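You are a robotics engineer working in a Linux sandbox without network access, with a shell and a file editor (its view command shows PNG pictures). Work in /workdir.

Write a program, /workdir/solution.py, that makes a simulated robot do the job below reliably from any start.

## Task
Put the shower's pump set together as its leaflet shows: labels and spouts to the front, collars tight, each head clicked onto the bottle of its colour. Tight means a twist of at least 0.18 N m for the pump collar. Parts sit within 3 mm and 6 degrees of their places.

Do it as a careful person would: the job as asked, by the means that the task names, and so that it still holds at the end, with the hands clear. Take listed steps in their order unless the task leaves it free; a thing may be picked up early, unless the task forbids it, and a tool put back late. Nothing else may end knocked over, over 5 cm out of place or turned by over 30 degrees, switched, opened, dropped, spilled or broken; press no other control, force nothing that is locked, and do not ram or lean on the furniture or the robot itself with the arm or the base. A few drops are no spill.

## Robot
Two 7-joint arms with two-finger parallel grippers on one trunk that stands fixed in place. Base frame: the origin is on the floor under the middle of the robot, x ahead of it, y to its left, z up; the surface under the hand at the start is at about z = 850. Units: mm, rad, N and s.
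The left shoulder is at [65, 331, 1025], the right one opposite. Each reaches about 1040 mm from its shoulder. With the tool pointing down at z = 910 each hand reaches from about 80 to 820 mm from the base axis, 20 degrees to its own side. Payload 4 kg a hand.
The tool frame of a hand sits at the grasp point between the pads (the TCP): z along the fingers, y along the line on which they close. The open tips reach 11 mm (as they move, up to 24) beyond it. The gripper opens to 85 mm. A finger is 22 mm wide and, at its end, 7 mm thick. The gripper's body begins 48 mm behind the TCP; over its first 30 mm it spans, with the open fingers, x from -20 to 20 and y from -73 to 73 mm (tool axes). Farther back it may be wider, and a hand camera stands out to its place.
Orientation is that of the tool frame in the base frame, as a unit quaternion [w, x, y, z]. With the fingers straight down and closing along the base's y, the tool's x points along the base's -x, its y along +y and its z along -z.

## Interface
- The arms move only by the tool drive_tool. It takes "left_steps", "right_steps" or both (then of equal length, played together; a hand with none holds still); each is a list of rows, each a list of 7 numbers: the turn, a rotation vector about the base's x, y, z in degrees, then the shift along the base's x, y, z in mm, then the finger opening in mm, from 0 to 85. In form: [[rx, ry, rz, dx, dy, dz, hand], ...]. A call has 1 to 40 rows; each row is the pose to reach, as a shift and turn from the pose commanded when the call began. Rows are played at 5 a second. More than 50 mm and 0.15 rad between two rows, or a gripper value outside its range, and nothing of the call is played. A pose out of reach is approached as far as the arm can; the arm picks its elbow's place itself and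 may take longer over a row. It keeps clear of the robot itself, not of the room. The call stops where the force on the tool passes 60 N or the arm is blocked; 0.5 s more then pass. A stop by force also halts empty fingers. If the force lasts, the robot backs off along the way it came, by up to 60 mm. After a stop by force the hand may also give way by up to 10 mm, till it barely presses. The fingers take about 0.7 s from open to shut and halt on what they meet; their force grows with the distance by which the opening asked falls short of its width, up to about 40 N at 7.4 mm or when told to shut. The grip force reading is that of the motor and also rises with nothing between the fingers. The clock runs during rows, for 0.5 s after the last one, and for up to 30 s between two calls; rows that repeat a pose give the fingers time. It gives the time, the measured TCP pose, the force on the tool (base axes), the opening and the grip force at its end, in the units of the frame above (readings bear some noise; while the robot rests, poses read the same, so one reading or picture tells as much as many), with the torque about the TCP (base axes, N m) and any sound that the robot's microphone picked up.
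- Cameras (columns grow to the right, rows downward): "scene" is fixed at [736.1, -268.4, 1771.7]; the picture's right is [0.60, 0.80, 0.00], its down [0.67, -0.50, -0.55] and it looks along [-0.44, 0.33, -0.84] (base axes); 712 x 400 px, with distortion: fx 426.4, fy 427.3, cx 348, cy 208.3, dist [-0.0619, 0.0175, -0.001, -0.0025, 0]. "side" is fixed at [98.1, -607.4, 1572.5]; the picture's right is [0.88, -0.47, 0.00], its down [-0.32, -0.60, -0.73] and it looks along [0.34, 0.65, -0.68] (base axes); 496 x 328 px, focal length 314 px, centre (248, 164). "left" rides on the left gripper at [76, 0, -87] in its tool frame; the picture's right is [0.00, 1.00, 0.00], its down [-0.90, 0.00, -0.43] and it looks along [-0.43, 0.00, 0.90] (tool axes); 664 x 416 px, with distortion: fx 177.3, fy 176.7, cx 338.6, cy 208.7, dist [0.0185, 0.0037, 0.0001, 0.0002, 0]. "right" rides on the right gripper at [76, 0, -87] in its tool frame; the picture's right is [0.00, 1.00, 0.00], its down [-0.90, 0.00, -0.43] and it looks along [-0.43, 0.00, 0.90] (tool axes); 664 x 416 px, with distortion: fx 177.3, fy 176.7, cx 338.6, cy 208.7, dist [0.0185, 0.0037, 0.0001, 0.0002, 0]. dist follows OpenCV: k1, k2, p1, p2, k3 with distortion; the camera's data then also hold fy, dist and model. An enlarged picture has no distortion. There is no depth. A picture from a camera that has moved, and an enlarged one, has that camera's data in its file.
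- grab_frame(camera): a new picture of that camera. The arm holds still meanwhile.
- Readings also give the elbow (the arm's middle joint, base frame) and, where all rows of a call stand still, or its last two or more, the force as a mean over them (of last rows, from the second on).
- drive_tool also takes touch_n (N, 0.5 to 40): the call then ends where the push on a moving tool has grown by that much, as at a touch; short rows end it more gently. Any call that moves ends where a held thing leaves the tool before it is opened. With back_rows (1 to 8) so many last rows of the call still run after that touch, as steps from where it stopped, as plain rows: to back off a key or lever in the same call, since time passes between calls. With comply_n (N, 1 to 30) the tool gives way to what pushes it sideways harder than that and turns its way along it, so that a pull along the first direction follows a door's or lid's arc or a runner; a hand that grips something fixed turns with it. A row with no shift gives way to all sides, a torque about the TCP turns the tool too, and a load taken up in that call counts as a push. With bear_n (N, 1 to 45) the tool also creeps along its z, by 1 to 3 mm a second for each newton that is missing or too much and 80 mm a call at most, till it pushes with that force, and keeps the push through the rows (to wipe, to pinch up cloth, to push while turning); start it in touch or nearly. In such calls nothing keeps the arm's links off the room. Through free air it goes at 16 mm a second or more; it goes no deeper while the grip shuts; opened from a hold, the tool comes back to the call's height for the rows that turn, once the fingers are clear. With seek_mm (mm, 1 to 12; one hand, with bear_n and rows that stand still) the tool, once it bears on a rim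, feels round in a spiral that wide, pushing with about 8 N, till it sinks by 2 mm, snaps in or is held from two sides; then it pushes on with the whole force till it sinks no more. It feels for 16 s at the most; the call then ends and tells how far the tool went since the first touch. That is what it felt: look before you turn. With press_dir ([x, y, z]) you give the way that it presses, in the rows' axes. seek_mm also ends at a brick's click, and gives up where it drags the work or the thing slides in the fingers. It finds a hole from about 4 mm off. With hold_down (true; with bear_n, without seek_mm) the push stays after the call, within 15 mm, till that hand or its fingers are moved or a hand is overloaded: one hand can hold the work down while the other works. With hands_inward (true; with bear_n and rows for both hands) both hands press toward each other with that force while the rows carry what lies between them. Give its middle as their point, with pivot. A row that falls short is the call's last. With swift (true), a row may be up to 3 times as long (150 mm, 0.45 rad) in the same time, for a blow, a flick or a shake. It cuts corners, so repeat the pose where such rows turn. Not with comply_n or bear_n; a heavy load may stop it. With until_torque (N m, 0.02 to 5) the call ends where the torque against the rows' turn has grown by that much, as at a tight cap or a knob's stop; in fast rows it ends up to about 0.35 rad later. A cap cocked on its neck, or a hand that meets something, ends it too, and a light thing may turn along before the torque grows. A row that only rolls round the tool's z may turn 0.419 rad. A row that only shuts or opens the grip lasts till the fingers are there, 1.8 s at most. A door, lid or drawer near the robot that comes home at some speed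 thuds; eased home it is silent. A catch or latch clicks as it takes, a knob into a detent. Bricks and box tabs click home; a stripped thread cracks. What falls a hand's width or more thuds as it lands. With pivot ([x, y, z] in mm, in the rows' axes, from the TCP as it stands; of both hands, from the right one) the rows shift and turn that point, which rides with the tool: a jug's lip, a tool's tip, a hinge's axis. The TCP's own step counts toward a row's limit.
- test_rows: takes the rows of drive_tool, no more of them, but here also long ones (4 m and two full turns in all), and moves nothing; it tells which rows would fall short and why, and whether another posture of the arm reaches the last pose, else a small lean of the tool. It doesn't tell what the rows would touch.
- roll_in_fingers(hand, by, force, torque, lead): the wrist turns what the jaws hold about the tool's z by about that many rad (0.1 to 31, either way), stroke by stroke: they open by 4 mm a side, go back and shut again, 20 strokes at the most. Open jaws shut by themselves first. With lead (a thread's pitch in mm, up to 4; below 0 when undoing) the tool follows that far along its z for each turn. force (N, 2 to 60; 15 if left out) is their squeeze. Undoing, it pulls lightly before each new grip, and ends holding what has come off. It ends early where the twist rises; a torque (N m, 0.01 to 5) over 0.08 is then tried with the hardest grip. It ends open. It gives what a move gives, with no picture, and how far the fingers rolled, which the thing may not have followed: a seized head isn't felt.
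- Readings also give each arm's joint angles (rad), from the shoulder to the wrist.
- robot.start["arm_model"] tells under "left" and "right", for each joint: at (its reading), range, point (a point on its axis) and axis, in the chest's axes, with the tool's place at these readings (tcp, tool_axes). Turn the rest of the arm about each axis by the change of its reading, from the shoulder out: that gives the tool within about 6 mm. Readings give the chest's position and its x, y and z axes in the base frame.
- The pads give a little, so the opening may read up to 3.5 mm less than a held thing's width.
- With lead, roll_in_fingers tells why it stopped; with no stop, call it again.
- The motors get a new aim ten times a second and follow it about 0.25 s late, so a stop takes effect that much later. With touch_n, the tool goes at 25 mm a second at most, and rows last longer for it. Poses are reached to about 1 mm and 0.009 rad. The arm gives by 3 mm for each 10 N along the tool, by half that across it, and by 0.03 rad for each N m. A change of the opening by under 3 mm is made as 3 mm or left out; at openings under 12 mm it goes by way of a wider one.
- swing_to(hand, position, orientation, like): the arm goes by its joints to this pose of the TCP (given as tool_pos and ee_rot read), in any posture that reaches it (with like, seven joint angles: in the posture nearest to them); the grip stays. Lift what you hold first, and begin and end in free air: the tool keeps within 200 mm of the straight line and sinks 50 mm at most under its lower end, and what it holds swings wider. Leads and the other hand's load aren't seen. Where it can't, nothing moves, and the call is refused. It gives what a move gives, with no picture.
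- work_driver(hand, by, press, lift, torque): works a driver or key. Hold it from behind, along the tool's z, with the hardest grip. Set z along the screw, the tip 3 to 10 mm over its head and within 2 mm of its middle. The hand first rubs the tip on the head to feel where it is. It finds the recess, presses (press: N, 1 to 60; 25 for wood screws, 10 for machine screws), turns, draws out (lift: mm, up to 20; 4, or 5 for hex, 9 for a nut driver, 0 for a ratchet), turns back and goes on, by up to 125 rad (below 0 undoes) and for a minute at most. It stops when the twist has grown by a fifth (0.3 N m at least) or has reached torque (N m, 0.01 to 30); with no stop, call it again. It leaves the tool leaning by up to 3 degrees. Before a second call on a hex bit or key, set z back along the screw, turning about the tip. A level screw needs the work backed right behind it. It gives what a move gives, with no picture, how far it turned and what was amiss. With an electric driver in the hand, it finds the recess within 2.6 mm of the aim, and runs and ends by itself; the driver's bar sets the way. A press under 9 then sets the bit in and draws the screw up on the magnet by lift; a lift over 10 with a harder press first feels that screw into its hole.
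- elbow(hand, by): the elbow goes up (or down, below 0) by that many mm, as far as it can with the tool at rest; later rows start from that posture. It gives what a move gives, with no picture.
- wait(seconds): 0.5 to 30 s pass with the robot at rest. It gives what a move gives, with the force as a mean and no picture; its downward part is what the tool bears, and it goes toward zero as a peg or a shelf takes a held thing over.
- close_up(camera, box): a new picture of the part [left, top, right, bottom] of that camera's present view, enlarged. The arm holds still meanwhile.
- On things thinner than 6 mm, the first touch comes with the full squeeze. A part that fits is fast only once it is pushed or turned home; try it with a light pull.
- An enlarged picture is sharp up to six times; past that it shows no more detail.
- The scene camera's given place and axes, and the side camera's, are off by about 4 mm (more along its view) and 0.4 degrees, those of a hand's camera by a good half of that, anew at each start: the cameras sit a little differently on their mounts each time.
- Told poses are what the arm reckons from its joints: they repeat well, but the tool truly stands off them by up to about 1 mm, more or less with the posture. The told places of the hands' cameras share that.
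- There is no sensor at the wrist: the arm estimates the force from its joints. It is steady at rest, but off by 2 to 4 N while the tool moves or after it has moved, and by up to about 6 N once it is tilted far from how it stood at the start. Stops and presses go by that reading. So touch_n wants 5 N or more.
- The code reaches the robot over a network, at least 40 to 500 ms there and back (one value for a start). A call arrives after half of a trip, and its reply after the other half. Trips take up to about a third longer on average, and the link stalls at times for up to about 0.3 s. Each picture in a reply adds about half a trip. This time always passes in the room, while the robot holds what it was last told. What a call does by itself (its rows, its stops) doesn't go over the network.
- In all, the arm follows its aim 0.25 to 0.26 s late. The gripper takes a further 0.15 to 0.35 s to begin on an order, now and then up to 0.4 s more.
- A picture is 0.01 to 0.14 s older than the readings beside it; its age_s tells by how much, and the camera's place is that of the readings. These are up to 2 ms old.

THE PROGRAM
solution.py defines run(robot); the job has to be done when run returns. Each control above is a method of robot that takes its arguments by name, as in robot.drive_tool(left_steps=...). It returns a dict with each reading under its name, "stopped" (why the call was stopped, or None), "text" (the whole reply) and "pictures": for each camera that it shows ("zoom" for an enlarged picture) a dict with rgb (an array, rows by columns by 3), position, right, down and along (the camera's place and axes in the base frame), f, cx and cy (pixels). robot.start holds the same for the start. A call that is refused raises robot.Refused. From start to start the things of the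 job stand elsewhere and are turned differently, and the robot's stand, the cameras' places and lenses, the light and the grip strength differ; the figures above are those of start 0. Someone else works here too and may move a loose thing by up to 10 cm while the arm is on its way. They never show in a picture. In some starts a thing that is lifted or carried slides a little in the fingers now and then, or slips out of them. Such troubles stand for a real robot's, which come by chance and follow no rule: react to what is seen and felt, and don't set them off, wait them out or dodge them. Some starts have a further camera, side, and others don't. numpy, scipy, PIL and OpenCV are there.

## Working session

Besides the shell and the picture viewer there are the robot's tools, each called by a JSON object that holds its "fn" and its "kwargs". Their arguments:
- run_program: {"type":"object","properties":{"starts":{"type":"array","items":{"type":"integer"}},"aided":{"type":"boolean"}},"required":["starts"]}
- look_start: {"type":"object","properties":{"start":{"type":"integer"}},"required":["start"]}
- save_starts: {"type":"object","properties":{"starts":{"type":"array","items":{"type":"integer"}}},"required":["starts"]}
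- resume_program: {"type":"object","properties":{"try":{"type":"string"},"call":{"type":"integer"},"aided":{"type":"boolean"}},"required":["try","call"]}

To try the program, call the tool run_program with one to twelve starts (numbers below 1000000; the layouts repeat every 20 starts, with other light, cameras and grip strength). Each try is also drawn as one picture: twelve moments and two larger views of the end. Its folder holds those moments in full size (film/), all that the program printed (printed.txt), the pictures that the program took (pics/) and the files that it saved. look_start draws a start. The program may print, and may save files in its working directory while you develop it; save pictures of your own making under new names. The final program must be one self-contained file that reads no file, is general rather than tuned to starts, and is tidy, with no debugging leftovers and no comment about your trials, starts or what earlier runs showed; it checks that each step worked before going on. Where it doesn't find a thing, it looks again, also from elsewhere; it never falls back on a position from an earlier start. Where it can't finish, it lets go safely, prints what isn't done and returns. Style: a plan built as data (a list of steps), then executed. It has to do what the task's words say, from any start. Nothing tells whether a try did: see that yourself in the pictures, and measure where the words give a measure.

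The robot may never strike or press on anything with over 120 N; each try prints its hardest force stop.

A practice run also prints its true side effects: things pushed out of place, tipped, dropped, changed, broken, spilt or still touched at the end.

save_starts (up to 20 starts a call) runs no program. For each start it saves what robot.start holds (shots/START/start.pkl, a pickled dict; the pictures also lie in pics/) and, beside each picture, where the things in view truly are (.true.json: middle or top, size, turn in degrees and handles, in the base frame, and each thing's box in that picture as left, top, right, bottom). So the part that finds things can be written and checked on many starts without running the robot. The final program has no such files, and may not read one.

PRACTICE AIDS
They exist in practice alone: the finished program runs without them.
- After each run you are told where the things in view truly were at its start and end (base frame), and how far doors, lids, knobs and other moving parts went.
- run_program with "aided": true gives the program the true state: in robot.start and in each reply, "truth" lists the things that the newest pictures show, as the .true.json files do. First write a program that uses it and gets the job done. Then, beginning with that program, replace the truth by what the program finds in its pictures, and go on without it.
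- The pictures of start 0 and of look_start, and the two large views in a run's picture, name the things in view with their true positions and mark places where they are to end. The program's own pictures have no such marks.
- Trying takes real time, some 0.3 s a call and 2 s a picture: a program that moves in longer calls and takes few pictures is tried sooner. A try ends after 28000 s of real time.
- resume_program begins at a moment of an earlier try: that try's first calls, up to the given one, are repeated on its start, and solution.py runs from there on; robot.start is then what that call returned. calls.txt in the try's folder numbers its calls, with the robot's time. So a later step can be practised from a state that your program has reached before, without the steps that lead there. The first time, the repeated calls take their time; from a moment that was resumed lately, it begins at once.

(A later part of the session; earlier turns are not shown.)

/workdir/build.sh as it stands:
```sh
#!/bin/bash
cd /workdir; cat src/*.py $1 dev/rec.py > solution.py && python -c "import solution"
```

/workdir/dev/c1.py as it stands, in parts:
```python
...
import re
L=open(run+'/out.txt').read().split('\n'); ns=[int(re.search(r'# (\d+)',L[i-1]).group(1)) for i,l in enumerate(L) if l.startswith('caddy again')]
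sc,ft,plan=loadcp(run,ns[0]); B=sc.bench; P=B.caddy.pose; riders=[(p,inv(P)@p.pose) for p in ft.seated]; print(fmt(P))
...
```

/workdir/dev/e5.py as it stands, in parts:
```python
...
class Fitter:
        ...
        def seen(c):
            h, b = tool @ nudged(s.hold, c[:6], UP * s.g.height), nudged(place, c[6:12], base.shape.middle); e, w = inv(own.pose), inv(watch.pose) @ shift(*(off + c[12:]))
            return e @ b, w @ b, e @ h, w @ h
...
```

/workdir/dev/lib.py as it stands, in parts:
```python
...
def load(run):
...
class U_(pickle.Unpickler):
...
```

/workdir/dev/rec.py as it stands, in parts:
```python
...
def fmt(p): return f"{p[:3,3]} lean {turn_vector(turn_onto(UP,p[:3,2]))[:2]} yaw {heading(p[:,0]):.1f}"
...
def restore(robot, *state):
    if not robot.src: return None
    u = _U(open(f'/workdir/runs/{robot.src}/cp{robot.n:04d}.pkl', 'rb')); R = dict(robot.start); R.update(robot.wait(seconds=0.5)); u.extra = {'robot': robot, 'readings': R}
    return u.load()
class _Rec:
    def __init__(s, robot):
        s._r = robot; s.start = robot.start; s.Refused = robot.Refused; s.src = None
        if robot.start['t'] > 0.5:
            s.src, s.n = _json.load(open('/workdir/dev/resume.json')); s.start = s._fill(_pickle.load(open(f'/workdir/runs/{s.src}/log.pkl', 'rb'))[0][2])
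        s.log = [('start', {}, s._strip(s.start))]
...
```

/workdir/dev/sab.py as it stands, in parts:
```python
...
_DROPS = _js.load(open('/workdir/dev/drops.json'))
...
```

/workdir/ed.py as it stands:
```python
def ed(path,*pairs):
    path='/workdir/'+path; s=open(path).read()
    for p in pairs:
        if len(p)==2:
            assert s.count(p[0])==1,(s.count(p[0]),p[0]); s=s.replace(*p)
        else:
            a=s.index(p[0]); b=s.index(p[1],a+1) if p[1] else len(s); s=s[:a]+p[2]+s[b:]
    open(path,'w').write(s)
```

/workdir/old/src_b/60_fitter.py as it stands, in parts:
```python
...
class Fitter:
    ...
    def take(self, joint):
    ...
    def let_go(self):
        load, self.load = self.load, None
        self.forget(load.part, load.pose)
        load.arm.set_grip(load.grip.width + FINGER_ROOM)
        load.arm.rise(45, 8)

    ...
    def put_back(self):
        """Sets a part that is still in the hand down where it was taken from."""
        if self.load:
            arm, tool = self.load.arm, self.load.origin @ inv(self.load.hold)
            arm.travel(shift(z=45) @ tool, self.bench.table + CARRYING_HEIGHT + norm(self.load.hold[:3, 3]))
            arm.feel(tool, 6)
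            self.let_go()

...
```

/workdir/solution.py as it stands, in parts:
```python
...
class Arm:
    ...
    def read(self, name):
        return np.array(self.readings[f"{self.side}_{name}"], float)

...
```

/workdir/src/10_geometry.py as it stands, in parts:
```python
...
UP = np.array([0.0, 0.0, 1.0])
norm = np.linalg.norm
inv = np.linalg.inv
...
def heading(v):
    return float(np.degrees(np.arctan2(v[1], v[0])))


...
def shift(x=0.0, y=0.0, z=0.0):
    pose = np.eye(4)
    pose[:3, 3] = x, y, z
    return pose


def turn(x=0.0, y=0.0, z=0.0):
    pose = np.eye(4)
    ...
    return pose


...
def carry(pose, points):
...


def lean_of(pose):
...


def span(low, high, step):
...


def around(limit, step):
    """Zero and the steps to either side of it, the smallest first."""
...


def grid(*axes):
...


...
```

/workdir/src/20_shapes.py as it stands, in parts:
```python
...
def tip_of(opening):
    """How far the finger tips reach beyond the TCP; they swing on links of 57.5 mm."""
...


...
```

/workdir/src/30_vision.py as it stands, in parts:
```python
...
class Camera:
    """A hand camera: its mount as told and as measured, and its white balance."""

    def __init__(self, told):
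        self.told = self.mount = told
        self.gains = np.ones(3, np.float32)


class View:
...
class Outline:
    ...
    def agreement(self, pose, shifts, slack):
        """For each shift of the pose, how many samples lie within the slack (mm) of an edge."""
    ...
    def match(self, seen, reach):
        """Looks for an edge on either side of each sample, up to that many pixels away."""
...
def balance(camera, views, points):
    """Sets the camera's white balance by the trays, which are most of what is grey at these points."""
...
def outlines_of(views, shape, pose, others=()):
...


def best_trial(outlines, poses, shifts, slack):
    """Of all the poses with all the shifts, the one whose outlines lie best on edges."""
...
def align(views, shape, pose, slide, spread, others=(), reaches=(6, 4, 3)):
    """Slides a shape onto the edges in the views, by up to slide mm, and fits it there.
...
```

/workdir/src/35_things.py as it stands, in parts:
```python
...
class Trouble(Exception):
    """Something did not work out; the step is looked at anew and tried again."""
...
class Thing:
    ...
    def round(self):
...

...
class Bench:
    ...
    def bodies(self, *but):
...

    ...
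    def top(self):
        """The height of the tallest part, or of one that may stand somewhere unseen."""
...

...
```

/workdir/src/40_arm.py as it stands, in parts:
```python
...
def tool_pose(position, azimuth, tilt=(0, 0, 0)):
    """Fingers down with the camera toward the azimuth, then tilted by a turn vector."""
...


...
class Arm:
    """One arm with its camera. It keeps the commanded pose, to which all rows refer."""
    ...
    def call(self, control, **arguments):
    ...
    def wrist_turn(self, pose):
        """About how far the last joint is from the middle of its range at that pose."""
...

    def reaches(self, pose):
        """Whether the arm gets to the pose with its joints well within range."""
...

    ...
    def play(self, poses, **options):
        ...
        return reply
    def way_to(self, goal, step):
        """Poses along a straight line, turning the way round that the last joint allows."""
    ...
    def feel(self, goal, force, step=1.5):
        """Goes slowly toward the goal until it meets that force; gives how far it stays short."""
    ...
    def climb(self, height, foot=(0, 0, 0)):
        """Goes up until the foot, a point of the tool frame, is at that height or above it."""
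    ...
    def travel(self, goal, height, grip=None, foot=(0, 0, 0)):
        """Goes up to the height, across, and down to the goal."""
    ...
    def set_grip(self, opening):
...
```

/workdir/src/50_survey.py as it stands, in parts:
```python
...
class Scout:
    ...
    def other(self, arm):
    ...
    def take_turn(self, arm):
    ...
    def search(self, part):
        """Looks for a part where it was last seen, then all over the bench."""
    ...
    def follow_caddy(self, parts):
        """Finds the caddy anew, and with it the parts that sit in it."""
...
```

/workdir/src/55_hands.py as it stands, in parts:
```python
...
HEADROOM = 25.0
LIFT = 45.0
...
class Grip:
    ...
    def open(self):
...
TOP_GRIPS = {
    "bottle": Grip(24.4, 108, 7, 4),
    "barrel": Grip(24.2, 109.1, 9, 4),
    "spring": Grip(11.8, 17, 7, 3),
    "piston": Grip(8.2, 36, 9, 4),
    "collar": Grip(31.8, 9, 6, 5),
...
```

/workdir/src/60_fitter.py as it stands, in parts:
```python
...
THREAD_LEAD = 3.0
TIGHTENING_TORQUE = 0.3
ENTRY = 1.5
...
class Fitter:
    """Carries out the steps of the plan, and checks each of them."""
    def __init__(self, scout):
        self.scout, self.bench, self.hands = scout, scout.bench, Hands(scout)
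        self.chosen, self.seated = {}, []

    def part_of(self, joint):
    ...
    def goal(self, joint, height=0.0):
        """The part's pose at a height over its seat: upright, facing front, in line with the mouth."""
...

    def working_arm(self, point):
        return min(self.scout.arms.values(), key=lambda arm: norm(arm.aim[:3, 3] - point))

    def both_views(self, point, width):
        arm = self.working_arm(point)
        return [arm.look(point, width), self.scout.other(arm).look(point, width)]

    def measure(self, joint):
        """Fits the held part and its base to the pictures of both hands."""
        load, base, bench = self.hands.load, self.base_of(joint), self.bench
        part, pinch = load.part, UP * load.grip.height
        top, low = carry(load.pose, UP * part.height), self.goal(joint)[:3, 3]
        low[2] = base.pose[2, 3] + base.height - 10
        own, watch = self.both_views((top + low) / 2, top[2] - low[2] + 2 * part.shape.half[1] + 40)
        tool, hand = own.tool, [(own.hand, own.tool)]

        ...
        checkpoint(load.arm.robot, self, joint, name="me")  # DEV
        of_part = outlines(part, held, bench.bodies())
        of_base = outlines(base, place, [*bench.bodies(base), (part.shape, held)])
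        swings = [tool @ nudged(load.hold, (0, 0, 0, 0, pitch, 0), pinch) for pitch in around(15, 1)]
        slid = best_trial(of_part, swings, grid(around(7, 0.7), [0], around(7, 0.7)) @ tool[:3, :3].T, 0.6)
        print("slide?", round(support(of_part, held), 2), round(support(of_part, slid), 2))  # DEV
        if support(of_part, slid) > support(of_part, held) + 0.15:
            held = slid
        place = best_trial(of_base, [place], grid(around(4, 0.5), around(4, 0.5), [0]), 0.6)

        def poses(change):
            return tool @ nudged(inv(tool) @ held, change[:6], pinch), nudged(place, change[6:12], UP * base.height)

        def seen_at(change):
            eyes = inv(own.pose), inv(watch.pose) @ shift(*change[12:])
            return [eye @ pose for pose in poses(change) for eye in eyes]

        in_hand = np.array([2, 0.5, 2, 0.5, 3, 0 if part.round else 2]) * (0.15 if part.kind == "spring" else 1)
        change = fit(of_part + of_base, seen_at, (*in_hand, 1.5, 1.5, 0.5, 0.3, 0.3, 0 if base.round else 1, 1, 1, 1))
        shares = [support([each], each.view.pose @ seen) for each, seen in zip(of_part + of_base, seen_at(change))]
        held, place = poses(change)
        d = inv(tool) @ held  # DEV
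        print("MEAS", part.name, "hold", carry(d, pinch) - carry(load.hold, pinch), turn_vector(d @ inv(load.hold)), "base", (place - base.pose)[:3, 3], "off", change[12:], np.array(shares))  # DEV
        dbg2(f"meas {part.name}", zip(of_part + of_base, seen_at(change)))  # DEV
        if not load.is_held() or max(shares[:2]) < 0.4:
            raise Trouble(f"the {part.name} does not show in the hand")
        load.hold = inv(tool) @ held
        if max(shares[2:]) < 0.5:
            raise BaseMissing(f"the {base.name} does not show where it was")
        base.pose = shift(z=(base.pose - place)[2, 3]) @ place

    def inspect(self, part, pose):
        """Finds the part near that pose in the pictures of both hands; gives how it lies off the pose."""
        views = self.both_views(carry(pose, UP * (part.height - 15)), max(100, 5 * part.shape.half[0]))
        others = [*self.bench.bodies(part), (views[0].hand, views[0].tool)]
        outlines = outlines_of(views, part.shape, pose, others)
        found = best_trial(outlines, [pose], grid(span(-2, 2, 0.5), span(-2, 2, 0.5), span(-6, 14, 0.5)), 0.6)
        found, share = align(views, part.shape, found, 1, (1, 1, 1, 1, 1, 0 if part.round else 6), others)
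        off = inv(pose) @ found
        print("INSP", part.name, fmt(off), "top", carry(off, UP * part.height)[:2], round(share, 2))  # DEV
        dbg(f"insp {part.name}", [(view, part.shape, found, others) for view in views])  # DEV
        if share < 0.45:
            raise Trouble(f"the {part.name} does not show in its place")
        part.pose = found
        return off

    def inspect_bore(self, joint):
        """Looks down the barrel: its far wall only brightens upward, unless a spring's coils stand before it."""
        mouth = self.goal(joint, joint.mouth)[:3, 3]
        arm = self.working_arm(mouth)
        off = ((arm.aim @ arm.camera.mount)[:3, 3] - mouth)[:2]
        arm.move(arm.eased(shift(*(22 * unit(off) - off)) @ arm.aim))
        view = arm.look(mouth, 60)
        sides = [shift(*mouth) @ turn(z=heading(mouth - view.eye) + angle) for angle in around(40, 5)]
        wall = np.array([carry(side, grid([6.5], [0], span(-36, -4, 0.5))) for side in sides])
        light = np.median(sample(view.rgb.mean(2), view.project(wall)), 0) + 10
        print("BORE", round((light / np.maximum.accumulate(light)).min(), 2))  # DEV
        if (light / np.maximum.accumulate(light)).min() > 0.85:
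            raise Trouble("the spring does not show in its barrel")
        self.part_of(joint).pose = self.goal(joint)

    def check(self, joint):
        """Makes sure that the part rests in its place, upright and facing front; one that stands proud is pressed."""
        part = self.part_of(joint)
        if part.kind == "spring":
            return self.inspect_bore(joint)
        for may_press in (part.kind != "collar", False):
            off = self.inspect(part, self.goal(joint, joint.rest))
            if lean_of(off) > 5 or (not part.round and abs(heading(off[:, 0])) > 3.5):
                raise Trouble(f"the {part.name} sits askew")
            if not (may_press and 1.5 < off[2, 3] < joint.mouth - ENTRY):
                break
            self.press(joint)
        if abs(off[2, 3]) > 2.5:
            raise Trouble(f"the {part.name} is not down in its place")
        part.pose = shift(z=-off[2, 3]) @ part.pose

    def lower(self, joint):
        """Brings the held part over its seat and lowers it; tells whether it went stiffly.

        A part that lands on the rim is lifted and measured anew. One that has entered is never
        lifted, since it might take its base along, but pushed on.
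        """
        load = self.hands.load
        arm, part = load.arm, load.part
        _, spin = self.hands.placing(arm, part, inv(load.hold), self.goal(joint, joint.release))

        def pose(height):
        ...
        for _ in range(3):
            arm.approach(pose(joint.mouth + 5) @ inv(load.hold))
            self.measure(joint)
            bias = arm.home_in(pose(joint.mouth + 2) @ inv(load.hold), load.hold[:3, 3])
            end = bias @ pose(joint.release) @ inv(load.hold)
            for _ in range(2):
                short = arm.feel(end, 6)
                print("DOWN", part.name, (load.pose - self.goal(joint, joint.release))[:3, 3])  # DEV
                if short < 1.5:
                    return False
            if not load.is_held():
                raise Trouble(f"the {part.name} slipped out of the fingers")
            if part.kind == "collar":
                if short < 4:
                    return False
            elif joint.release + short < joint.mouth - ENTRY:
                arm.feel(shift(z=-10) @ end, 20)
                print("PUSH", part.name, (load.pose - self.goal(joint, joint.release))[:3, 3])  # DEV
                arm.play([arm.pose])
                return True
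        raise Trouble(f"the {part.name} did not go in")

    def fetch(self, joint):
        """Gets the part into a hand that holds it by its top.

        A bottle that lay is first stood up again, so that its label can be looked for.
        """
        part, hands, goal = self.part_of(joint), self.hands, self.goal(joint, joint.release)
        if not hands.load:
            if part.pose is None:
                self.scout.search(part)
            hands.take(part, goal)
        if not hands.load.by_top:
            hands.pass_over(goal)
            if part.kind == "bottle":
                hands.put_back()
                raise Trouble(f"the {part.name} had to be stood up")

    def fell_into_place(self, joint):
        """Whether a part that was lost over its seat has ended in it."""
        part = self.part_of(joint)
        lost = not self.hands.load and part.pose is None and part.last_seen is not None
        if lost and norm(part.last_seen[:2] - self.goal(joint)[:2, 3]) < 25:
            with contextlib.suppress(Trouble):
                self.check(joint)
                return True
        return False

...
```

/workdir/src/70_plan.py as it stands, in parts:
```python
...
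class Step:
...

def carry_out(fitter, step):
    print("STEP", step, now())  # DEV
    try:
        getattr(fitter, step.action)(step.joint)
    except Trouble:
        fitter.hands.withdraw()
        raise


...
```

```bash
cd /workdir && python - <<'E'
from ed import ed
ed('src/30_vision.py',
('''    """A hand camera: its mount as told and as measured, and its white balance."""
''','''    """A hand camera: its mount as told and as measured, and its white balance.

    The skew is how far, as it watches the other hand work, it sees things off where that hand sees them.
    """
'''),
('''        self.gains = np.ones(3, np.float32)
''','''        self.gains = np.ones(3, np.float32)
        self.skew = np.zeros(3)
'''))
ed('src/60_fitter.py',
('self.chosen, self.seated = {}, []','self.chosen, self.seated, self.stiff = {}, [], set()'),
('    def working_arm(', '    def measure(', '''    def offset(self, joint):
        """How the part lies off its seat, as last seen."""
        return inv(self.goal(joint)) @ self.part_of(joint).pose

    def working_arm(self, point):
        return min(self.scout.arms.values(), key=lambda arm: norm(arm.aim[:3, 3] - point))

    def both_views(self, point, width):
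        """Close-ups by the working hand and by the watching one."""
        arm = self.working_arm(point)
        own, watch = arm.look(point, width), self.scout.other(arm).look(point, width)
        watch.tool = shift(*-watch.camera.skew) @ watch.tool
        return own, watch

'''),
('''        place = best_trial(of_base, [place], grid(around(4, 0.5), around(4, 0.5), [0]), 0.6)
''','''        place = best_trial(of_base, [place], grid(around(4, 0.5), around(4, 0.5), [0]), 0.6)
        skews = grid(around(3, 0.4), around(3, 0.4), [0]) @ watch.pose[:3, :3].T - watch.camera.skew
        votes = [each.agreement(pose, skews, 0.5) for each, pose in ((of_part[1], held), (of_base[1], place))]
        skew = skews[np.argmax(sum(votes) - norm(skews, axis=1))]
'''),
('inv(watch.pose) @ shift(*change[12:])','inv(watch.pose) @ shift(*(skew + change[12:]))'),
('"off", change[12:],','"off", watch.camera.skew + skew + change[12:],'),
('''        base.pose = shift(z=(base.pose - place)[2, 3]) @ place
''','''        base.pose = shift(z=(base.pose - place)[2, 3]) @ place
        if min(shares[2:]) > 0.6:
            watch.camera.skew = watch.camera.skew + skew + change[12:]
'''),
('    def inspect(self','    def inspect_bore','''    def inspect(self, joint, height=0.0):
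        """Finds the part near that height over its seat, in the pictures of both hands."""
        part, pose = self.part_of(joint), self.goal(joint, height)
        views = self.both_views(carry(pose, UP * (part.height - 15)), max(100, 5 * part.shape.half[0]))
        others = [*self.bench.bodies(part), (views[0].hand, views[0].tool)]
        outlines = outlines_of(views, part.shape, pose, others)
        pose = best_trial(outlines, [pose], grid(span(-2, 2, 0.5), span(-2, 2, 0.5), span(-6, 14, 0.5)), 0.6)
        pose, share = align(views, part.shape, pose, 1, (1, 1, 1, 1, 1, 0 if part.round else 6), others)
        print("INSP", part.name, fmt(inv(self.goal(joint, height)) @ pose), round(share, 2))  # DEV
        dbg(f"insp {part.name}", [(view, part.shape, pose, others) for view in views])  # DEV
        if share < 0.45:
            raise Trouble(f"the {part.name} does not show in its place")
        part.pose = pose

'''),
('    def check(self','    def lower(','''    def look_in_seat(self, joint):
        if joint.part == "spring":
            self.inspect_bore(joint)
        else:
            self.inspect(joint, joint.rest)

    def is_in(self, joint):
        """Whether the part, as last seen, stands upright and has entered its base."""
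        part = self.part_of(joint)
        if part.pose is None:
            return False
        off = self.offset(joint)
        entered = off[2, 3] < (joint.rest + 2.5 if part.kind == "collar" else joint.mouth - ENTRY)
        return entered and norm(off[:2, 3]) < 5 and lean_of(off) < 5 and (part.round or abs(heading(off[:, 0])) < 45)

'''),
('''lowers it; tells whether it went stiffly.
''','''lowers it.
'''),
('''                if short < 1.5:
                    return False
''','''                if short < 1.5:
                    return
'''),
('''                if short < 4:
                    return False
''','''                if short < 4:
                    return
'''),
('''                arm.play([arm.pose])
                return True
''','''                arm.play([arm.pose])
                self.stiff.add(joint)
                return
'''),
('''        if not hands.load:
            if part.pose is None:
                self.scout.search(part)
            hands.take(part, goal)
''','''        if not hands.load:
            hands.take(part, goal)
'''),
('    def fell_into_place',None,'''    def locate(self, joint):
        """Looks for a lost part; one that was lost over its seat may have ended in it."""
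        part = self.part_of(joint)
        if part.last_seen is not None and norm(part.last_seen[:2] - self.goal(joint)[:2, 3]) < 25:
            with contextlib.suppress(Trouble):
                self.look_in_seat(joint)
        if part.pose is None:
            self.scout.search(part)

    def insert(self, joint):
        """Puts the part into its base, or onto it."""
        part = self.part_of(joint)
        if part.pose is None and not self.hands.load:
            self.locate(joint)
        if not self.is_in(joint):
            self.fetch(joint)
            for arm in self.scout.arms.values():
                arm.heard = ""
            try:
                self.lower(joint)
            except BaseMissing:
                self.hands.put_back()
                self.scout.follow_caddy(self.seated)
                raise
            self.hands.let_go()
            self.look_in_seat(joint)
        if not self.is_in(joint):
            raise Trouble(f"the {part.name} has not gone in straight")
        self.seated.append(part)

    def stand_over(self, point, opening, azimuths=(0,)):
        """Brings a hand upright with its tips round the point."""
        place = point + UP * tip_of(opening)
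        near = self.working_arm(place)
        for arm in (near, self.scout.other(near), near):
            pose = min((tool_pose(place, azimuth) for azimuth in azimuths), key=lambda pose: abs(arm.wrist_turn(pose)))
            if arm.reaches(shift(z=20) @ pose):
                break
        self.scout.take_turn(arm)
        arm.travel(pose, self.bench.top() + 2 * HEADROOM, opening)
        return arm

    def has_snapped(self):
        return any("snap" in arm.heard for arm in self.scout.arms.values())

    def press(self, joint):
        """Presses a part home with the shut finger tips, and looks at it."""
        arm = self.stand_over(self.goal(joint, joint.mouth + self.part_of(joint).height)[:3, 3], 0)
        arm.feel(shift(z=-joint.mouth - 40) @ arm.aim, 40)
        if not self.has_snapped():
            arm.play([arm.aim] * 20, bear_n=45)
        arm.step(30 * UP, 5)
        arm.climb(self.bench.top() + 2 * HEADROOM)
        arm.set_grip(42)
        self.inspect(joint)

    def settle(self, joint):
        """Makes sure that the part is down; one that went in stiffly or stands proud is pressed."""
        if joint in self.stiff or abs(self.offset(joint)[2, 3]) > 1.8:
            self.press(joint)
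        if abs(self.offset(joint)[2, 3]) > 2.5:
            raise Trouble(f"the {joint.part} is not down in its place")

    def tighten(self, joint):
        """Screws the collar down until it turns no further under a twist well over the one asked for."""
        collar = self.part_of(joint)
        arm, tight = self.stand_over(carry(collar.pose, UP * collar.height) + UP * (0.5 - collar.height), 48), False
        for by in (24.0, 3.0, 3.0, 3.0):
            reply = arm.call("roll_in_fingers", hand=arm.side, by=by, lead=THREAD_LEAD, torque=TIGHTENING_TORQUE)
            tight = "torque asked" in str(reply["stopped"]) and reply["fingers rolled"] < 0.2
            if tight:
                break
        arm.aim, arm.grip = arm.pose, min(85.0, arm.opening)
        arm.climb(arm.aim[2, 3] + LIFT)
        self.inspect(joint)
        if not tight or self.offset(joint)[2, 3] > 1.8:
            raise Trouble("the collar is not tight yet")

    def click(self, joint):
        """Presses the head until it is heard to snap on."""
        self.press(joint)
        if not self.has_snapped() or abs(self.offset(joint)[2, 3]) > 2.5:
            raise Trouble(f"the {joint.part} has not clicked on")

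    def straighten(self, joint):
        """Makes sure that the spout points to the front; if it does not, the head is turned where it sits."""
        head, grip, yaw = self.part_of(joint), TOP_GRIPS["head"], heading(self.offset(joint)[:, 0])
        if abs(yaw) > 3.5:
            spout = heading(head.pose[:, 1])
            arm = self.stand_over(carry(head.pose, UP * (grip.height - grip.depth)), grip.open, (spout, spout + 180))
            arm.set_grip(grip.width - grip.squeeze)
            arm.play(arm.way_to(arm.aim @ turn(z=yaw), 5))
            arm.set_grip(grip.open)
            arm.step(LIFT * UP, 8)
            self.inspect(joint)
        if abs(heading(self.offset(joint)[:, 0])) > 4.5:
            raise Trouble(f"the spout of the {head.name} does not point to the front")
'''))
ed('src/70_plan.py',
('    return [\n        *(Step("insert", joint) for joint in bottles','\n\ndef carry_out','''    stages = [
        (bottles + barrels, ("insert", "settle")),
        (springs, ("insert",)),
        (pistons, ("insert", "settle")),
        (collars, ("insert", "tighten")),
        (heads, ("insert", "click", "straighten")),
        ([brush, funnel], ("insert", "settle")),
    ]
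    return [Step(action, joint) for joints, actions in stages for joint in joints for action in actions]
'''))
ed('dev/rec.py',('    return u.load()\n','''    st = u.load()
    for a in st[0].arms.values(): a.camera.__dict__.setdefault('skew', np.zeros(3))
    if not hasattr(st[1], 'stiff'):
        st[1].stiff = set(); new = []
        for s in st[2]:
            new.append(s)
            if s.action == 'click': new.append(Step('straighten', s.joint))
            elif s.joint.part.split()[-1] in ('bottle', 'barrel', 'piston', 'brush', 'funnel'): new.append(Step('settle', s.joint))
        st[2][:] = new
    return st
'''))
E
cat > dev/m1.py <<'E'
# replay of measure + inspect with the skew carried along
from lib import *
import re
def checkpoint(*a,**k): pass
def dbg(*a): pass
def dbg2(*a): pass
run='/workdir/runs/'+sys.argv[1]; last=int(sys.argv[2]) if len(sys.argv)>2 else 9999
log=pickle.load(open(run+'/log.pkl','rb')); V,_,_=load(run); V={v.call:v for v in V}
ev=[];n=0
for l in open(run+'/out.txt'):
    m=re.match(r'   # (\d+) ',l)
    if m: n=int(m[1])
    elif l.startswith(('MEAS','INSP')) and n<=last: ev.append((n,l[:4],l.strip(),step))
    elif l.startswith('STEP'): step=l.split()[1]
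skew={'left':np.zeros(3),'right':np.zeros(3)}
def setup(f,n):
    R={}
    for e in log[:n+1]: R.update(e[2])
    for h,a in f.scout.arms.items(): a.readings=R; a.camera.skew=skew[h]; a.aim=a.pose
    def look(a,p,w):
        v=[V[k] for k in (n-1,n) if V[k].side==a.side][0]; import copy; v=copy.copy(v); v.camera=a.camera; return v
    Arm.look=look
_p=print
def print(*a):
    if a[0]=='MEAS': _p(' new',a[1],a[3],a[6],*a[7:])
    if a[0]=='INSP': _p(' NEW',*a[1:])
for n,k,l,step in ev:
    try:
        if k=='MEAS':
            f,j=U_(open(f'{run}/me{n:04d}.pkl','rb')).load(); setup(f,n); _p(n,'old',l[l.index('off'):]); f.measure(j)
            for h,a in f.scout.arms.items(): skew[h]=a.camera.skew
        else:
            setup(f,n); _p(n,'OLD',l[5:]); f.inspect(j,j.rest if step=='insert' else 0)
    except Trouble as t: _p('TROUBLE',t)
E
cd dev && (python m1.py 028_start39 268 > /tmp/m39.txt 2>&1 & python m1.py 027_start29 > /tmp/m29.txt 2>&1; wait); cut -c1-130 /tmp/m39.txt
```

```text
11 old off [-1.02  0.12 -0.01] [0.85 0.82 0.86 0.76]
Traceback (most recent call last):
  File "/workdir/dev/m1.py", line 30, in <module>
    f,j=U_(open(f'{run}/me{n:04d}.pkl','rb')).load(); setup(f,n); _p(n,'old',l[l.index('off'):]); f.measure(j)
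                                                                                                  ~~~~~~~~~^^^
  File "ALL", line 1707, in measure
NameError: name 'checkpoint' is not defined. Did you mean: 'breakpoint'?
```

```bash
cd /workdir/dev && sed -i 's/^for n,k,l,step in ev:/import lib; lib.checkpoint,lib.dbg,lib.dbg2,lib.print=checkpoint,dbg,dbg2,print\nfor n,k,l,step in ev:/' m1.py && (python m1.py 028_start39 268 > /tmp/m39.txt 2>&1 & python m1.py 027_start29 > /tmp/m29.txt 2>&1; wait); cut -c1-130 /tmp/m39.txt
```

```text
11 old off [-1.02  0.12 -0.01] [0.85 0.82 0.86 0.76]
 new piston [-0.27 -0.07  0.03] [0.02 0.11 0.23] off [-1.    0.47  0.02] [0.85 0.81 0.86 0.77]
14 old off [-1.26  0.32  0.2 ] [0.9  0.76 0.83 0.76]
 new piston [ 0.28 -0.01 -0.4 ] [ 0.2  -0.1  -0.01] off [-1.27  0.5   0.21] [0.9  0.76 0.83 0.76]
34 OLD piston [-2.05  0.75 -0.6 ] lean [-0.3  -0.01] yaw 0.0 top [-2.05  0.98] 0.77
 NEW piston [-0.57  0.29 -0.6 ] lean [-0.59 -0.43] yaw 0.0 0.71
44 old off [-1.51  0.22  0.7 ] [0.88 0.8  0.83 0.72]
 new piston [-0.16 -0.08 -0.02] [ 0.08 -0.1   0.14] off [-1.53  0.53  0.8 ] [0.89 0.79 0.83 0.73]
47 old off [-1.25  0.12  0.38] [0.9  0.75 0.83 0.72]
 new piston [ 0.51  0.   -0.67] [-0.17 -0.15 -0.09] off [-1.26  0.32  0.45] [0.91 0.75 0.83 0.72]
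54 OLD piston [-1.06  0.2   0.37] lean [-0.41 -0.01] yaw 0.0 top [-1.07  0.52] 0.7
 NEW piston [0.44 0.39 0.07] lean [ 0.04 -0.51] yaw -0.0 0.83
64 old off [-1.84 -0.31  1.14] [0.89 0.81 0.8  0.72]
 new piston [-0.14 -0.02 -0.28] [ 0.51 -0.1   0.05] off [-1.95 -0.05  1.19] [0.89 0.82 0.8  0.72]
67 old off [-1.98 -0.39  0.85] [0.93 0.79 0.79 0.67]
 new piston [ 0.24 -0.03 -0.33] [ 0.18 -0.08 -0.16] off [-2.21  0.23  1.04] [0.93 0.78 0.8  0.67]
74 OLD piston [-1.09  0.82 -2.41] lean [ 0.35 -0.17] yaw -0.0 top [-1.22  0.55] 0.63
 NEW piston [0.98 0.06 0.06] lean [-0.22 -0.33] yaw 0.0 0.79
84 old off [-1.26  0.05  0.17] [0.85 0.86 0.8  0.77]
 new collar [-0.12 -0.01  0.03] [-0.31 -0.01  0.29] off [-1.26  0.19  0.19] [0.85 0.85 0.79 0.78]
87 old off [-1.13  0.17  0.28] [0.85 0.83 0.8  0.76]
 new collar [ 0.09  0.   -0.12] [-0.07 -0.36  0.16] off [-1.13  0.34  0.32] [0.85 0.82 0.8  0.76]
94 OLD collar [ 0.43  0.53 -0.05] lean [ 0.39 -1.14] yaw -0.0 top [0.01 0.39] 0.81
 NEW collar [ 0.55  0.51 -0.05] lean [ 0.09 -0.04] yaw -0.0 0.87
103 OLD collar [-0.58  0.27  0.62] lean [ 0.11 -0.07] yaw -0.0 top [-0.61  0.23] 0.71
 NEW collar [ 0.25 -0.02  0.44] lean [ 0.06 -0.12] yaw -0.0 0.87
114 old off [-1.38 -0.47  0.34] [0.83 0.82 0.81 0.73]
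 new collar [ 0.12  0.04 -0.08] [0.24 0.13 0.18] off [-1.43 -0.2   0.41] [0.83 0.82 0.82 0.73]
117 old off [-1.27 -0.32  0.43] [0.81 0.79 0.84 0.67]
 new collar [ 0.07 -0.02 -0.05] [-0.04 -0.22  0.06] off [-1.3  -0.18  0.47] [0.82 0.8  0.83 0.66]
124 OLD collar [-1.3   0.17  0.17] lean [ 0.4  -0.33] yaw -0.0 top [-1.42  0.02] 0.63
 NEW collar [-0.01  0.36 -0.12] lean [ 0.15 -0.17] yaw -0.0 0.89
133 OLD collar [0.25 0.9  0.65] lean [0.08 0.08] yaw 0.0 top [0.28 0.87] 0.65
 NEW collar [0.11 1.01 0.33] lean [0.23 0.03] yaw 0.0 0.88
144 old off [-1.48 -0.49  0.82] [0.81 0.88 0.81 0.7 ]
 new collar [-0.05 -0.03 -0.17] [ 0.36 -0.13  0.13] off [-1.54 -0.26  0.92] [0.81 0.88 0.81 0.71]
147 old off [-0.54 -0.47  0.52] [0.85 0.48 0.81 0.42]
 new collar [ 0.05  0.02 -0.06] [ 0.1  -0.06 -0.02] off [-1.55 -0.61  0.96] [0.86 0.87 0.82 0.65]
156 OLD collar [-0.1   0.09  0.23] lean [0.14 0.31] yaw 0.0 top [0.01 0.04] 0.65
 NEW collar [-0.22  0.08 -0.2 ] lean [-0.    0.14] yaw -0.0 0.86
165 OLD collar [-0.34  0.15  0.63] lean [0.15 0.46] yaw 0.0 top [-0.17  0.1 ] 0.66
 NEW collar [-0.21  0.15  0.26] lean [-0.09 -0.07] yaw 0.0 0.85
176 old off [-1.04 -0.4   0.11] [0.87 0.82 0.91 0.84]
 new orange head [ 0.16 -0.01 -0.26] [ 0.64 -0.1  -0.37] off [-1.03 -0.26  0.16] [0.87 0.82 0.91 0.83]
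179 old off [-1.1  -0.18  0.03] [0.88 0.75 0.9  0.82]
 new orange head [ 0.08  0.04 -0.15] [ 0.1  -0.1  -0.19] off [-1.09 -0.08  0.07] [0.88 0.75 0.9  0.82]
187 OLD orange head [0.37 0.49 2.37] lean [-0.08 -0.51] yaw -0.7 top [0.21 0.51] 0.69
 NEW orange head [0.36 0.37 2.42] lean [-0.53 -0.51] yaw -0.5 0.84
195 OLD orange head [ 0.41  0.48 -0.9 ] lean [ 0.15 -0.2 ] yaw -1.0 top [0.35 0.43] 0.68
 NEW orange head [ 0.38  0.42 -0.89] lean [-0.2  -0.17] yaw -0.9 0.82
203 OLD orange head [0.81 0.81 0.41] lean [ 0.21 -0.22] yaw -1.4 top [0.74 0.74] 0.7
 NEW orange head [0.74 0.73 0.37] lean [-0.27 -0.18] yaw -1.1 0.85
213 old off [-1.36 -0.95  0.2 ] [0.9  0.72 0.9  0.87]
 new green head [-0.31 -0.04 -0.1 ] [-0.21 -0.07 -0.38] off [-1.37 -0.69  0.29] [0.9  0.72 0.89 0.87]
216 old off [-1.36 -0.92  0.36] [0.91 0.64 0.92 0.87]
 new green head [ 0.04  0.03 -0.06] [ 0.03  0.08 -0.48] off [-1.37 -0.73  0.46] [0.91 0.64 0.93 0.87]
224 OLD green head [0.34 0.33 2.37] lean [ 0.42 -0.24] yaw 0.0 top [0.26 0.19] 0.72
 NEW green head [ 0.14 -0.03  1.61] lean [ 0.32 -0.15] yaw -0.1 0.86
232 OLD green head [ 0.35  0.29 -0.47] lean [ 0.02 -0.17] yaw -0.0 top [0.29 0.28] 0.68
 NEW green head [ 0.11  0.31 -1.08] lean [-0.13 -0.19] yaw -0.1 0.84
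240 OLD green head [0.65 0.64 0.84] lean [ 0.   -0.19] yaw -0.6 top [0.59 0.63] 0.65
 NEW green head [0.4  0.67 0.2 ] lean [-0.12 -0.24] yaw -0.6 0.82
250 old off [-1.25 -1.18  0.75] [0.87 0.72 0.87 0.85]
 new blue head [-0.31 -0.08  0.12] [-0.11  0.31 -0.38] off [-1.32 -0.91  0.88] [0.87 0.72 0.87 0.84]
253 old off [-1.28 -1.08  0.75] [0.9  0.68 0.9  0.83]
 new blue head [ 0.14  0.01 -0.26] [ 0.12 -0.35 -0.47] off [-1.34 -0.78  0.9 ] [0.9  0.69 0.9  0.83]
260 OLD blue head [0.58 0.31 2.95] lean [ 0.3  -0.53] yaw -0.2 top [0.41 0.21] 0.68
 NEW blue head [ 0.26 -0.23  1.62] lean [ 0.36 -0.7 ] yaw -0.3 0.88
268 OLD blue head [-1.21  1.03  0.14] lean [ 0.08 -0.4 ] yaw 4.2 top [-1.34  1.01] 0.63
 NEW blue head [ 0.25  0.44 -1.22] lean [ 0.04 -0.28] yaw -0.6 0.89
```

```bash
cd /workdir; grep -E "NEW|TROUBLE" /tmp/m29.txt | cut -c1-100; grep -E "new (spring|collar|brush|funnel)" /tmp/m29.txt | cut -c1-120
```

```text
 NEW orange bottle [-0.15  0.35  0.6 ] lean [ 0.08 -0.19] yaw -0.2 0.83
 NEW green bottle [ 0.41 -0.68  0.23] lean [-0.14 -0.2 ] yaw 0.0 0.82
 NEW blue bottle [-0.57  0.14  0.05] lean [ 0.09 -0.03] yaw -0.1 0.81
 NEW barrel [ 0.36 -0.04  0.15] lean [ 0.45 -0.25] yaw -0.0 0.82
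 NEW barrel [0.44 0.46 0.35] lean [ 0.29 -0.44] yaw -0.0 0.84
 NEW barrel [0.78 0.31 0.21] lean [ 0.4  -0.27] yaw -0.0 0.79
 NEW piston [ 1.14 -0.36  0.23] lean [-0.23 -0.12] yaw 0.0 0.86
 NEW piston [ 0.13 -0.1   0.13] lean [-0.32 -0.  ] yaw 0.0 0.86
 NEW piston [-0.14  0.24  0.19] lean [-0.4  -0.21] yaw 0.0 0.82
 NEW collar [ 0.03  0.34 -0.25] lean [ 0.3  -0.33] yaw -0.0 0.92
 NEW collar [-0.49 -0.39  0.34] lean [ 0.14 -0.14] yaw -0.0 0.87
 NEW collar [-0.61  0.59  0.18] lean [ 0.19 -0.03] yaw -0.0 0.9
 NEW collar [-0.64 -0.51  0.55] lean [ 0.28 -0.21] yaw -0.0 0.9
 NEW collar [-0.38 -0.31  0.36] lean [ 0.12 -0.1 ] yaw -0.0 0.91
 NEW collar [-0.38 -1.14  0.57] lean [ 0.3 -0.3] yaw -0.0 0.9
 NEW orange head [-0.45 -0.07 -0.29] lean [ 0.15 -0.06] yaw 0.1 0.91
 NEW orange head [ 0.36 -0.15 -0.17] lean [0.05 0.09] yaw 0.5 0.9
 NEW green head [-0.   -0.46  1.28] lean [ 0.75 -0.36] yaw -0.2 0.88
 NEW green head [ 0.37  0.17 -0.15] lean [ 0.13 -0.01] yaw -0.2 0.88
 NEW blue head [ 0.18 -0.39  2.34] lean [-0.19  0.39] yaw -0.0 0.9
 NEW blue head [ 0.17 -0.07 -0.26] lean [0.09 0.1 ] yaw -0.1 0.89
 NEW brush [-1.03 -0.55  0.38] lean [-0.18  0.08] yaw -0.0 0.7
 NEW funnel [-0.18  0.19  0.42] lean [-0.03 -0.06] yaw 0.0 0.93
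 new spring [0.11 0.01 0.09] [ 0.59 -0.8   0.13] off [-1.81  1.95 -0.15] [0.69 0.5  0.88 0.76]
 new spring [0.04 0.   0.06] [0.59 0.44 0.08] off [-1.89  2.08 -0.44] [0.62 0.5  0.93 0.76]
 new spring [0.26 0.01 0.12] [ 0.9  -0.15  0.09] off [-1.77  1.71  0.17] [0.67 0.44 0.91 0.79]
 new spring [0.06 0.01 0.03] [ 0.08 -0.17  0.02] off [-1.68  1.73 -0.44] [0.7  0.39 0.9  0.78]
 new spring [0.27 0.02 0.15] [ 0.26 -0.18 -0.06] off [-1.31  1.68 -0.26] [0.72 0.45 0.89 0.71]
 new spring [0.03 0.04 0.06] [-0.02 -0.4   0.  ] off [-1.23  1.59 -0.45] [0.74 0.47 0.86 0.73]
 new collar [ 0.2   0.01 -0.21] [0.28 0.33 0.22] off [-1.72  1.31 -0.39] [0.85 0.88 0.79 0.75]
 new collar [ 0.09 -0.05 -0.08] [-0.06 -0.22  0.13] off [-1.6   1.25 -0.37] [0.88 0.83 0.8  0.77]
 new collar [ 0.34  0.02 -0.28] [ 0.03 -0.09  0.15] off [-1.55  1.18 -0.47] [0.85 0.88 0.82 0.78]
 new collar [ 0.15 -0.   -0.18] [ 0.1  -0.25 -0.05] off [-1.63  1.44 -0.45] [0.88 0.85 0.82 0.72]
 new collar [ 0.19 -0.01 -0.32] [-0.23  0.07 -0.01] off [-1.41  1.39 -0.08] [0.87 0.8  0.84 0.77]
 new collar [-0.17  0.    0.2 ] [-0.02 -0.04  0.1 ] off [-1.35  1.45 -0.28] [0.89 0.87 0.84 0.72]
 new brush [ 0.84  0.08 -1.14] [ 0.4   0.26 -0.21] off [ 0.95  0.38 -0.64] [0.69 0.73 0.93 0.88]
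 new brush [ 0.09  0.15 -0.11] [ 0.14 -0.07 -0.3 ] off [ 0.65  1.11 -1.06] [0.77 0.69 0.9  0.82]
 new funnel [ 0.04  0.02 -0.1 ] [-0.32 -0.18  0.15] off [ 0.66 -0.62 -0.17] [0.82 0.83 0.87 0.77]
 new funnel [ 0.42 -0.06 -0.45] [ 0.69 -0.39 -0.01] off [ 0.17 -0.02 -0.35] [0.88 0.82 0.84 0.7 ]
```

```bash
cd /workdir && cat dev/sab.py; cat dev/drops.json; cat build.sh; ls runs/028_start39 | grep cp; ls runs/027_start29 | grep cp | tr '\n' ' '
```

```text
# dev: forced drops
import json as _js
_DROPS = _js.load(open('/workdir/dev/drops.json'))
_take = Hands.take
def _sab_take(self, part, goal):
    _take(self, part, goal)
    load = self.load
    if not (load.by_top and _DROPS.get(part.name)) or (getattr(part, 'dropped', 0) and lean_of(part.home) > 99): return
    frac, lean, high = _DROPS[part.name].pop(0); arm = load.arm
    xy = part.home[:2, 3] * (1 - frac) + goal[:2, 3] * frac
    for l in range(lean, 0, -10):
        pose = tool_pose((max(xy[0], self.bench.caddy.pose[0, 3] - 40), xy[1], self.bench.table + high), -90 * arm.sign, (-arm.sign * l, 0, 0))
        if arm.reaches(pose) and arm.reaches(shift(z=60) @ pose): break
    arm.climb(self.bench.top() + HEADROOM, load.hold[:3, 3])
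    arm.travel(pose, arm.aim[2, 3])
    arm.set_grip(load.grip.open + 15)
    raise Trouble(f"FORCED DROP lean {l}")
Hands.take = _sab_take
_bore = Fitter.inspect_bore
def _sab_bore(self, joint):
    _bore(self, joint)
    if _DROPS.pop('bore', 0):
        for j in [j for j in self.chosen if j.part == 'barrel' and j is not joint.base]:
            k = Joint('spring', j, joint.seat, joint.mouth, joint.release); self.chosen[k] = new_spring()
            with contextlib.suppress(Trouble): _bore(self, k)
            del self.chosen[k]
Fitter.inspect_bore = _sab_bore
_fetch = Fitter.fetch
def _sab_fetch(self, joint):
    _fetch(self, joint)
    if _DROPS.get('caddy') == str(joint):
        del _DROPS['caddy']
        for t in [self.bench.caddy, *self.seated]: t.pose = shift(25, -30) @ t.pose
Fitter.fetch = _sab_fetch
{"caddy":"the barrel of the green bottle","blue bottle":[[0.4,50,250]],"spring":[[0.2,60,160]],"piston":[[0.3,60,170]],"collar":[[0.4,90,200]],"orange head":[[0.3,90,170]],"green head":[[0.4,70,140]],"blue head":[[0.2,100,210]]}
#!/bin/bash
cd /workdir; cat src/*.py $1 dev/rec.py > solution.py && python -c "import solution"
cp0001.pkl
cp0034.pkl
cp0054.pkl
cp0074.pkl
cp0094.pkl
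cp0103.pkl
cp0124.pkl
cp0133.pkl
cp0156.pkl
cp0165.pkl
cp0195.pkl
cp0203.pkl
cp0232.pkl
cp0240.pkl
cp0059.pkl cp0083.pkl cp0104.pkl cp0130.pkl cp0152.pkl cp0176.pkl cp0197.pkl cp0221.pkl cp0241.pkl cp0262.pkl cp0283.pkl cp0303.pkl cp0323.pkl cp0347.pkl cp0356.pkl cp0379.pkl cp0388.pkl cp0409.pkl cp0418.pkl cp0441.pkl cp0449.pkl cp0474.pkl cp0482.pkl cp0504.pkl cp0512.pkl cp0538.pkl 
```

```bash
cd /workdir && sed -i 's/skews = grid(around(3, 0.4), around(3, 0.4), \[0\])/skews = grid(around(3.7, 0.4), around(3.7, 0.4), [0])/' src/60_fitter.py && cat > final.py <<'E'
import glob, re, subprocess, sys
parts = []
for f in sorted(glob.glob('/workdir/src/*.py')):
    out = []
    for l in open(f).read().strip('\n').split('\n'):
        m = re.match(r'(\s*).*  # DEV: (.*)$', l)
        if m: out.append(m[1] + m[2])
        elif not l.endswith('# DEV'): out.append(l)
    parts.append('\n'.join(out))
text = '\n\n\n'.join(parts) + '\n'
open(sys.argv[1] if len(sys.argv) > 1 else '/workdir/solution.py', 'w').write(text)
for n, l in enumerate(text.split('\n'), 1):
    if len(l) > 120 or 'DEV' in l: print(n, len(l), l)
print(text.count('\n'), 'lines')
E
python final.py /tmp/final.py; python -m pyflakes /tmp/final.py 2>&1 | head; grep -n "print(" /tmp/final.py; head -12 /tmp/final.py
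cat >> dev/sab.py <<'E'
_lower, _goal = Fitter.lower, Fitter.goal
def _sab_lower(self, joint):
    yaw = _DROPS.get('yaw', {}).get(joint.part, 0)
    Fitter.goal = lambda s, j, h=0.0: _goal(s, j, h) @ turn(z=yaw)
    try: _lower(self, joint)
    finally: Fitter.goal = _goal
Fitter.lower = _sab_lower
E
echo '{"caddy":"the barrel of the green bottle","collar":[[0.4,100,200]],"green head":[[0.4,70,140]],"blue head":[[0.2,80,130]],"yaw":{"orange head":9,"blue head":-10}}' > dev/drops.json; ./build.sh dev/sab.py
```

```text
2006 lines
python3.13: No module named pyflakes
216:    def footprint(self, pose):
905:            marks = plain("own", *shape.footprint(rest), 0.4)
1188:            print(f"{what}: {trouble}")
2000:        print(f"{trouble}. Not done: {'; '.join(map(str, plan))}.")
2006:        print(f"The hands could not be taken clear: {trouble}")
import contextlib
import functools
import itertools
from dataclasses import dataclass

import cv2
import numpy as np
from scipy.optimize import minimize
from scipy.spatial import ConvexHull
from scipy.spatial.transform import Rotation

# ---------------------------------------------------------------------------
```

{"fn": "run_program", "kwargs": {"starts": [1], "aided": true}}

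```text
start 1: the program ran to its end; ended at 1501 s after 687 calls; force stops 0; side effects: none; picture: runs/029_start1/film.png
truly, at the start (base frame, mm): shower caddy base middle [370.0, 72.0, 872.0], turned -90.0 degrees; pump barrel middle [351.0, 249.0, 910.0], turned -90.0 degrees; pump spring middle [235.0, -147.0, 866.0], turned 173.0 degrees; pump piston middle [217.0, -202.0, 872.0], turned -136.0 degrees; empty shampoo bottle middle [432.0, 340.0, 912.0], turned -90.0 degrees; pump barrel middle [350.0, 311.0, 910.0], turned -90.0 degrees; pump spring middle [320.0, -243.0, 866.0], turned 66.0 degrees; pump piston middle [270.0, -328.0, 877.0], turned 138.0 degrees; empty conditioner bottle middle [432.0, 426.0, 912.0], turned -90.0 degrees; pump barrel middle [351.0, 375.0, 910.0], turned -90.0 degrees; pump spring middle [430.0, -399.0, 861.0], turned -158.0 degrees; pump piston middle [318.0, -347.0, 877.0], turned 26.0 degrees; empty body wash bottle middle [415.0, 255.0, 912.0], turned -164.0 degrees; refill funnel middle [237.0, 147.0, 878.0], turned -36.0 degrees; bottle brush middle [272.0, 360.0, 908.0], turned -90.0 degrees; pump collar middle [364.0, -170.0, 865.0], turned -90.0 degrees
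truly, at the end (base frame, mm): shower caddy base middle [370.0, 72.0, 872.0], turned -90.0 degrees; pump barrel middle [395.0, -4.0, 929.0], turned -87.0 degrees; pump spring middle [394.0, 73.0, 957.0], turned 164.0 degrees; pump piston middle [394.0, -4.0, 989.0], turned -138.0 degrees; empty shampoo bottle middle [394.0, 149.0, 925.0], turned -89.0 degrees; pump barrel middle [394.0, 73.0, 929.0], turned -109.0 degrees; pump spring middle [394.0, 148.0, 957.0], turned 109.0 degrees; pump piston middle [394.0, 73.0, 990.0], turned 138.0 degrees; empty conditioner bottle middle [394.0, 72.0, 925.0], turned -89.0 degrees; pump barrel middle [394.0, 148.0, 929.0], turned -88.0 degrees; pump spring middle [395.0, -4.0, 957.0], turned 178.0 degrees; pump piston middle [394.0, 148.0, 989.0], turned 31.0 degrees; empty body wash bottle middle [394.0, -4.0, 925.0], turned -89.0 degrees; refill funnel middle [336.0, 113.0, 896.0], turned -39.0 degrees; bottle brush middle [335.0, 28.0, 921.0], turned -169.0 degrees; pump collar middle [394.0, 149.0, 981.0], turned -138.0 degrees
#166 to insert the barrel of the green bottle: the green bottle does not show where it was
#367 to insert the collar of the orange bottle: FORCED DROP lean 60
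#521 to insert the green head of the green bottle: FORCED DROP lean 50
#585 to insert the blue head of the blue bottle: FORCED DROP lean 50
```

```bash
cd /workdir; grep -E "^(INSP|FOUND|pass|sweep|to |STEP straighten|fixture|PUSH)" runs/029_start1/out.txt | cut -c1-130
```

```text
fixture caddy [370.08  73.79 850.  ] lean [0. 0.] yaw -90.1 0.82 1
fixture tray [351.32 339.73 849.99] lean [0. 0.] yaw -0.0 0.68 1
fixture tray [ 350.35 -259.37  849.99] lean [0. 0.] yaw 0.0 0.67 1
fixture leaflet [509.73  -0.7  849.99] lean [0. 0.] yaw 1.9 0.87 1
INSP orange bottle [-0.41 -0.4   0.45] lean [ 0.03 -0.18] yaw 0.2 0.84
INSP green bottle [-0.46 -0.54  0.42] lean [-0.07 -0.11] yaw 0.0 0.82
INSP blue bottle [-0.57 -0.29  0.32] lean [0.06 0.1 ] yaw -0.3 0.83
INSP barrel [-0.73  0.04  0.52] lean [-0.14  0.4 ] yaw -0.0 0.86
fixture caddy [368.96  72.29 849.99] lean [0. 0.] yaw -90.1 0.87 1
to insert the barrel of the green bottle: the green bottle does not show where it was
FOUND barrel [349.5  312.43 855.07] lean [1.81 0.4 ] yaw 2.6
INSP barrel [-1.33 -0.4   0.76] lean [-0.32  0.52] yaw -0.0 0.84
INSP barrel [-1.1  -0.37  0.91] lean [-0.36  0.32] yaw -0.0 0.82
INSP piston [-0.23  0.42  1.07] lean [ 0.49 -0.03] yaw -0.0 0.81
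INSP piston [-0.32  0.4   0.48] lean [ 0.95 -0.09] yaw -0.0 0.77
INSP piston [-0.13  0.73  0.39] lean [ 0.37 -0.09] yaw -0.0 0.8
to insert the collar of the orange bottle: FORCED DROP lean 60
FOUND collar [ 352.7  -203.76  854.94] lean [-0.02 -0.02] yaw 0.0
INSP collar [ 0.05 -0.64  0.08] lean [-0.02 -0.03] yaw 0.0 0.9
INSP collar [0.39 0.34 0.54] lean [0.11 0.04] yaw 0.0 0.89
INSP collar [ 1.14 -0.51 -0.13] lean [-0.02  0.36] yaw -0.0 0.89
INSP collar [ 1.04 -0.01  0.69] lean [-0.08  0.06] yaw -0.0 0.86
INSP collar [ 0.84 -0.42  0.11] lean [0.03 0.04] yaw 0.0 0.86
INSP collar [ 0.91 -0.22  0.65] lean [0.01 0.02] yaw 0.0 0.88
PUSH orange head [ 0.37  0.15 -0.03]
INSP orange head [-0.21 -0.41  0.74] lean [0.73 0.34] yaw 4.3 0.78
INSP orange head [-0.05  0.34 -0.02] lean [0.31 0.  ] yaw 1.9 0.79
STEP straighten the orange head of the orange bottle [real 1407 cpu 82]
to insert the green head of the green bottle: FORCED DROP lean 50
FOUND green head [425.34 -81.95 870.3 ] lean [-153.8    24.59] yaw -0.7
pass 29.4 [-0.    0.   32.66] lean [-0. -0.] yaw 60.0 [ 430.     -3.   1179.99] lean [-90.   0.] yaw 0.0 [real 1475 cpu 96]
INSP green head [ 0.01 -0.03  0.38] lean [-0.07 -0.09] yaw -0.2 0.91
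INSP green head [0.72 0.22 0.37] lean [-0.02 -0.07] yaw -0.5 0.9
STEP straighten the green head of the green bottle [real 1565 cpu 98]
to insert the blue head of the blue bottle: FORCED DROP lean 50
FOUND blue head [408.17 -79.84 868.18] lean [-170.63  -53.66] yaw 159.5
pass 31.2 [-0.    0.   32.66] lean [-0. -0.] yaw 90.0 [ 430.     -3.   1179.99] lean [-90.   0.] yaw -0.0 [real 1630 cpu 110]
INSP blue head [0.53 0.07 1.84] lean [0.38 0.53] yaw -2.6 0.8
INSP blue head [0.36 0.41 0.44] lean [0.22 0.17] yaw -3.0 0.78
STEP straighten the blue head of the blue bottle [real 1722 cpu 112]
INSP brush [ 0.38 -0.34  0.27] lean [-0.07 -0.07] yaw 0.0 0.69
INSP funnel [-0.58 -0.03  0.02] lean [-0.04  0.09] yaw -0.0 0.94
```

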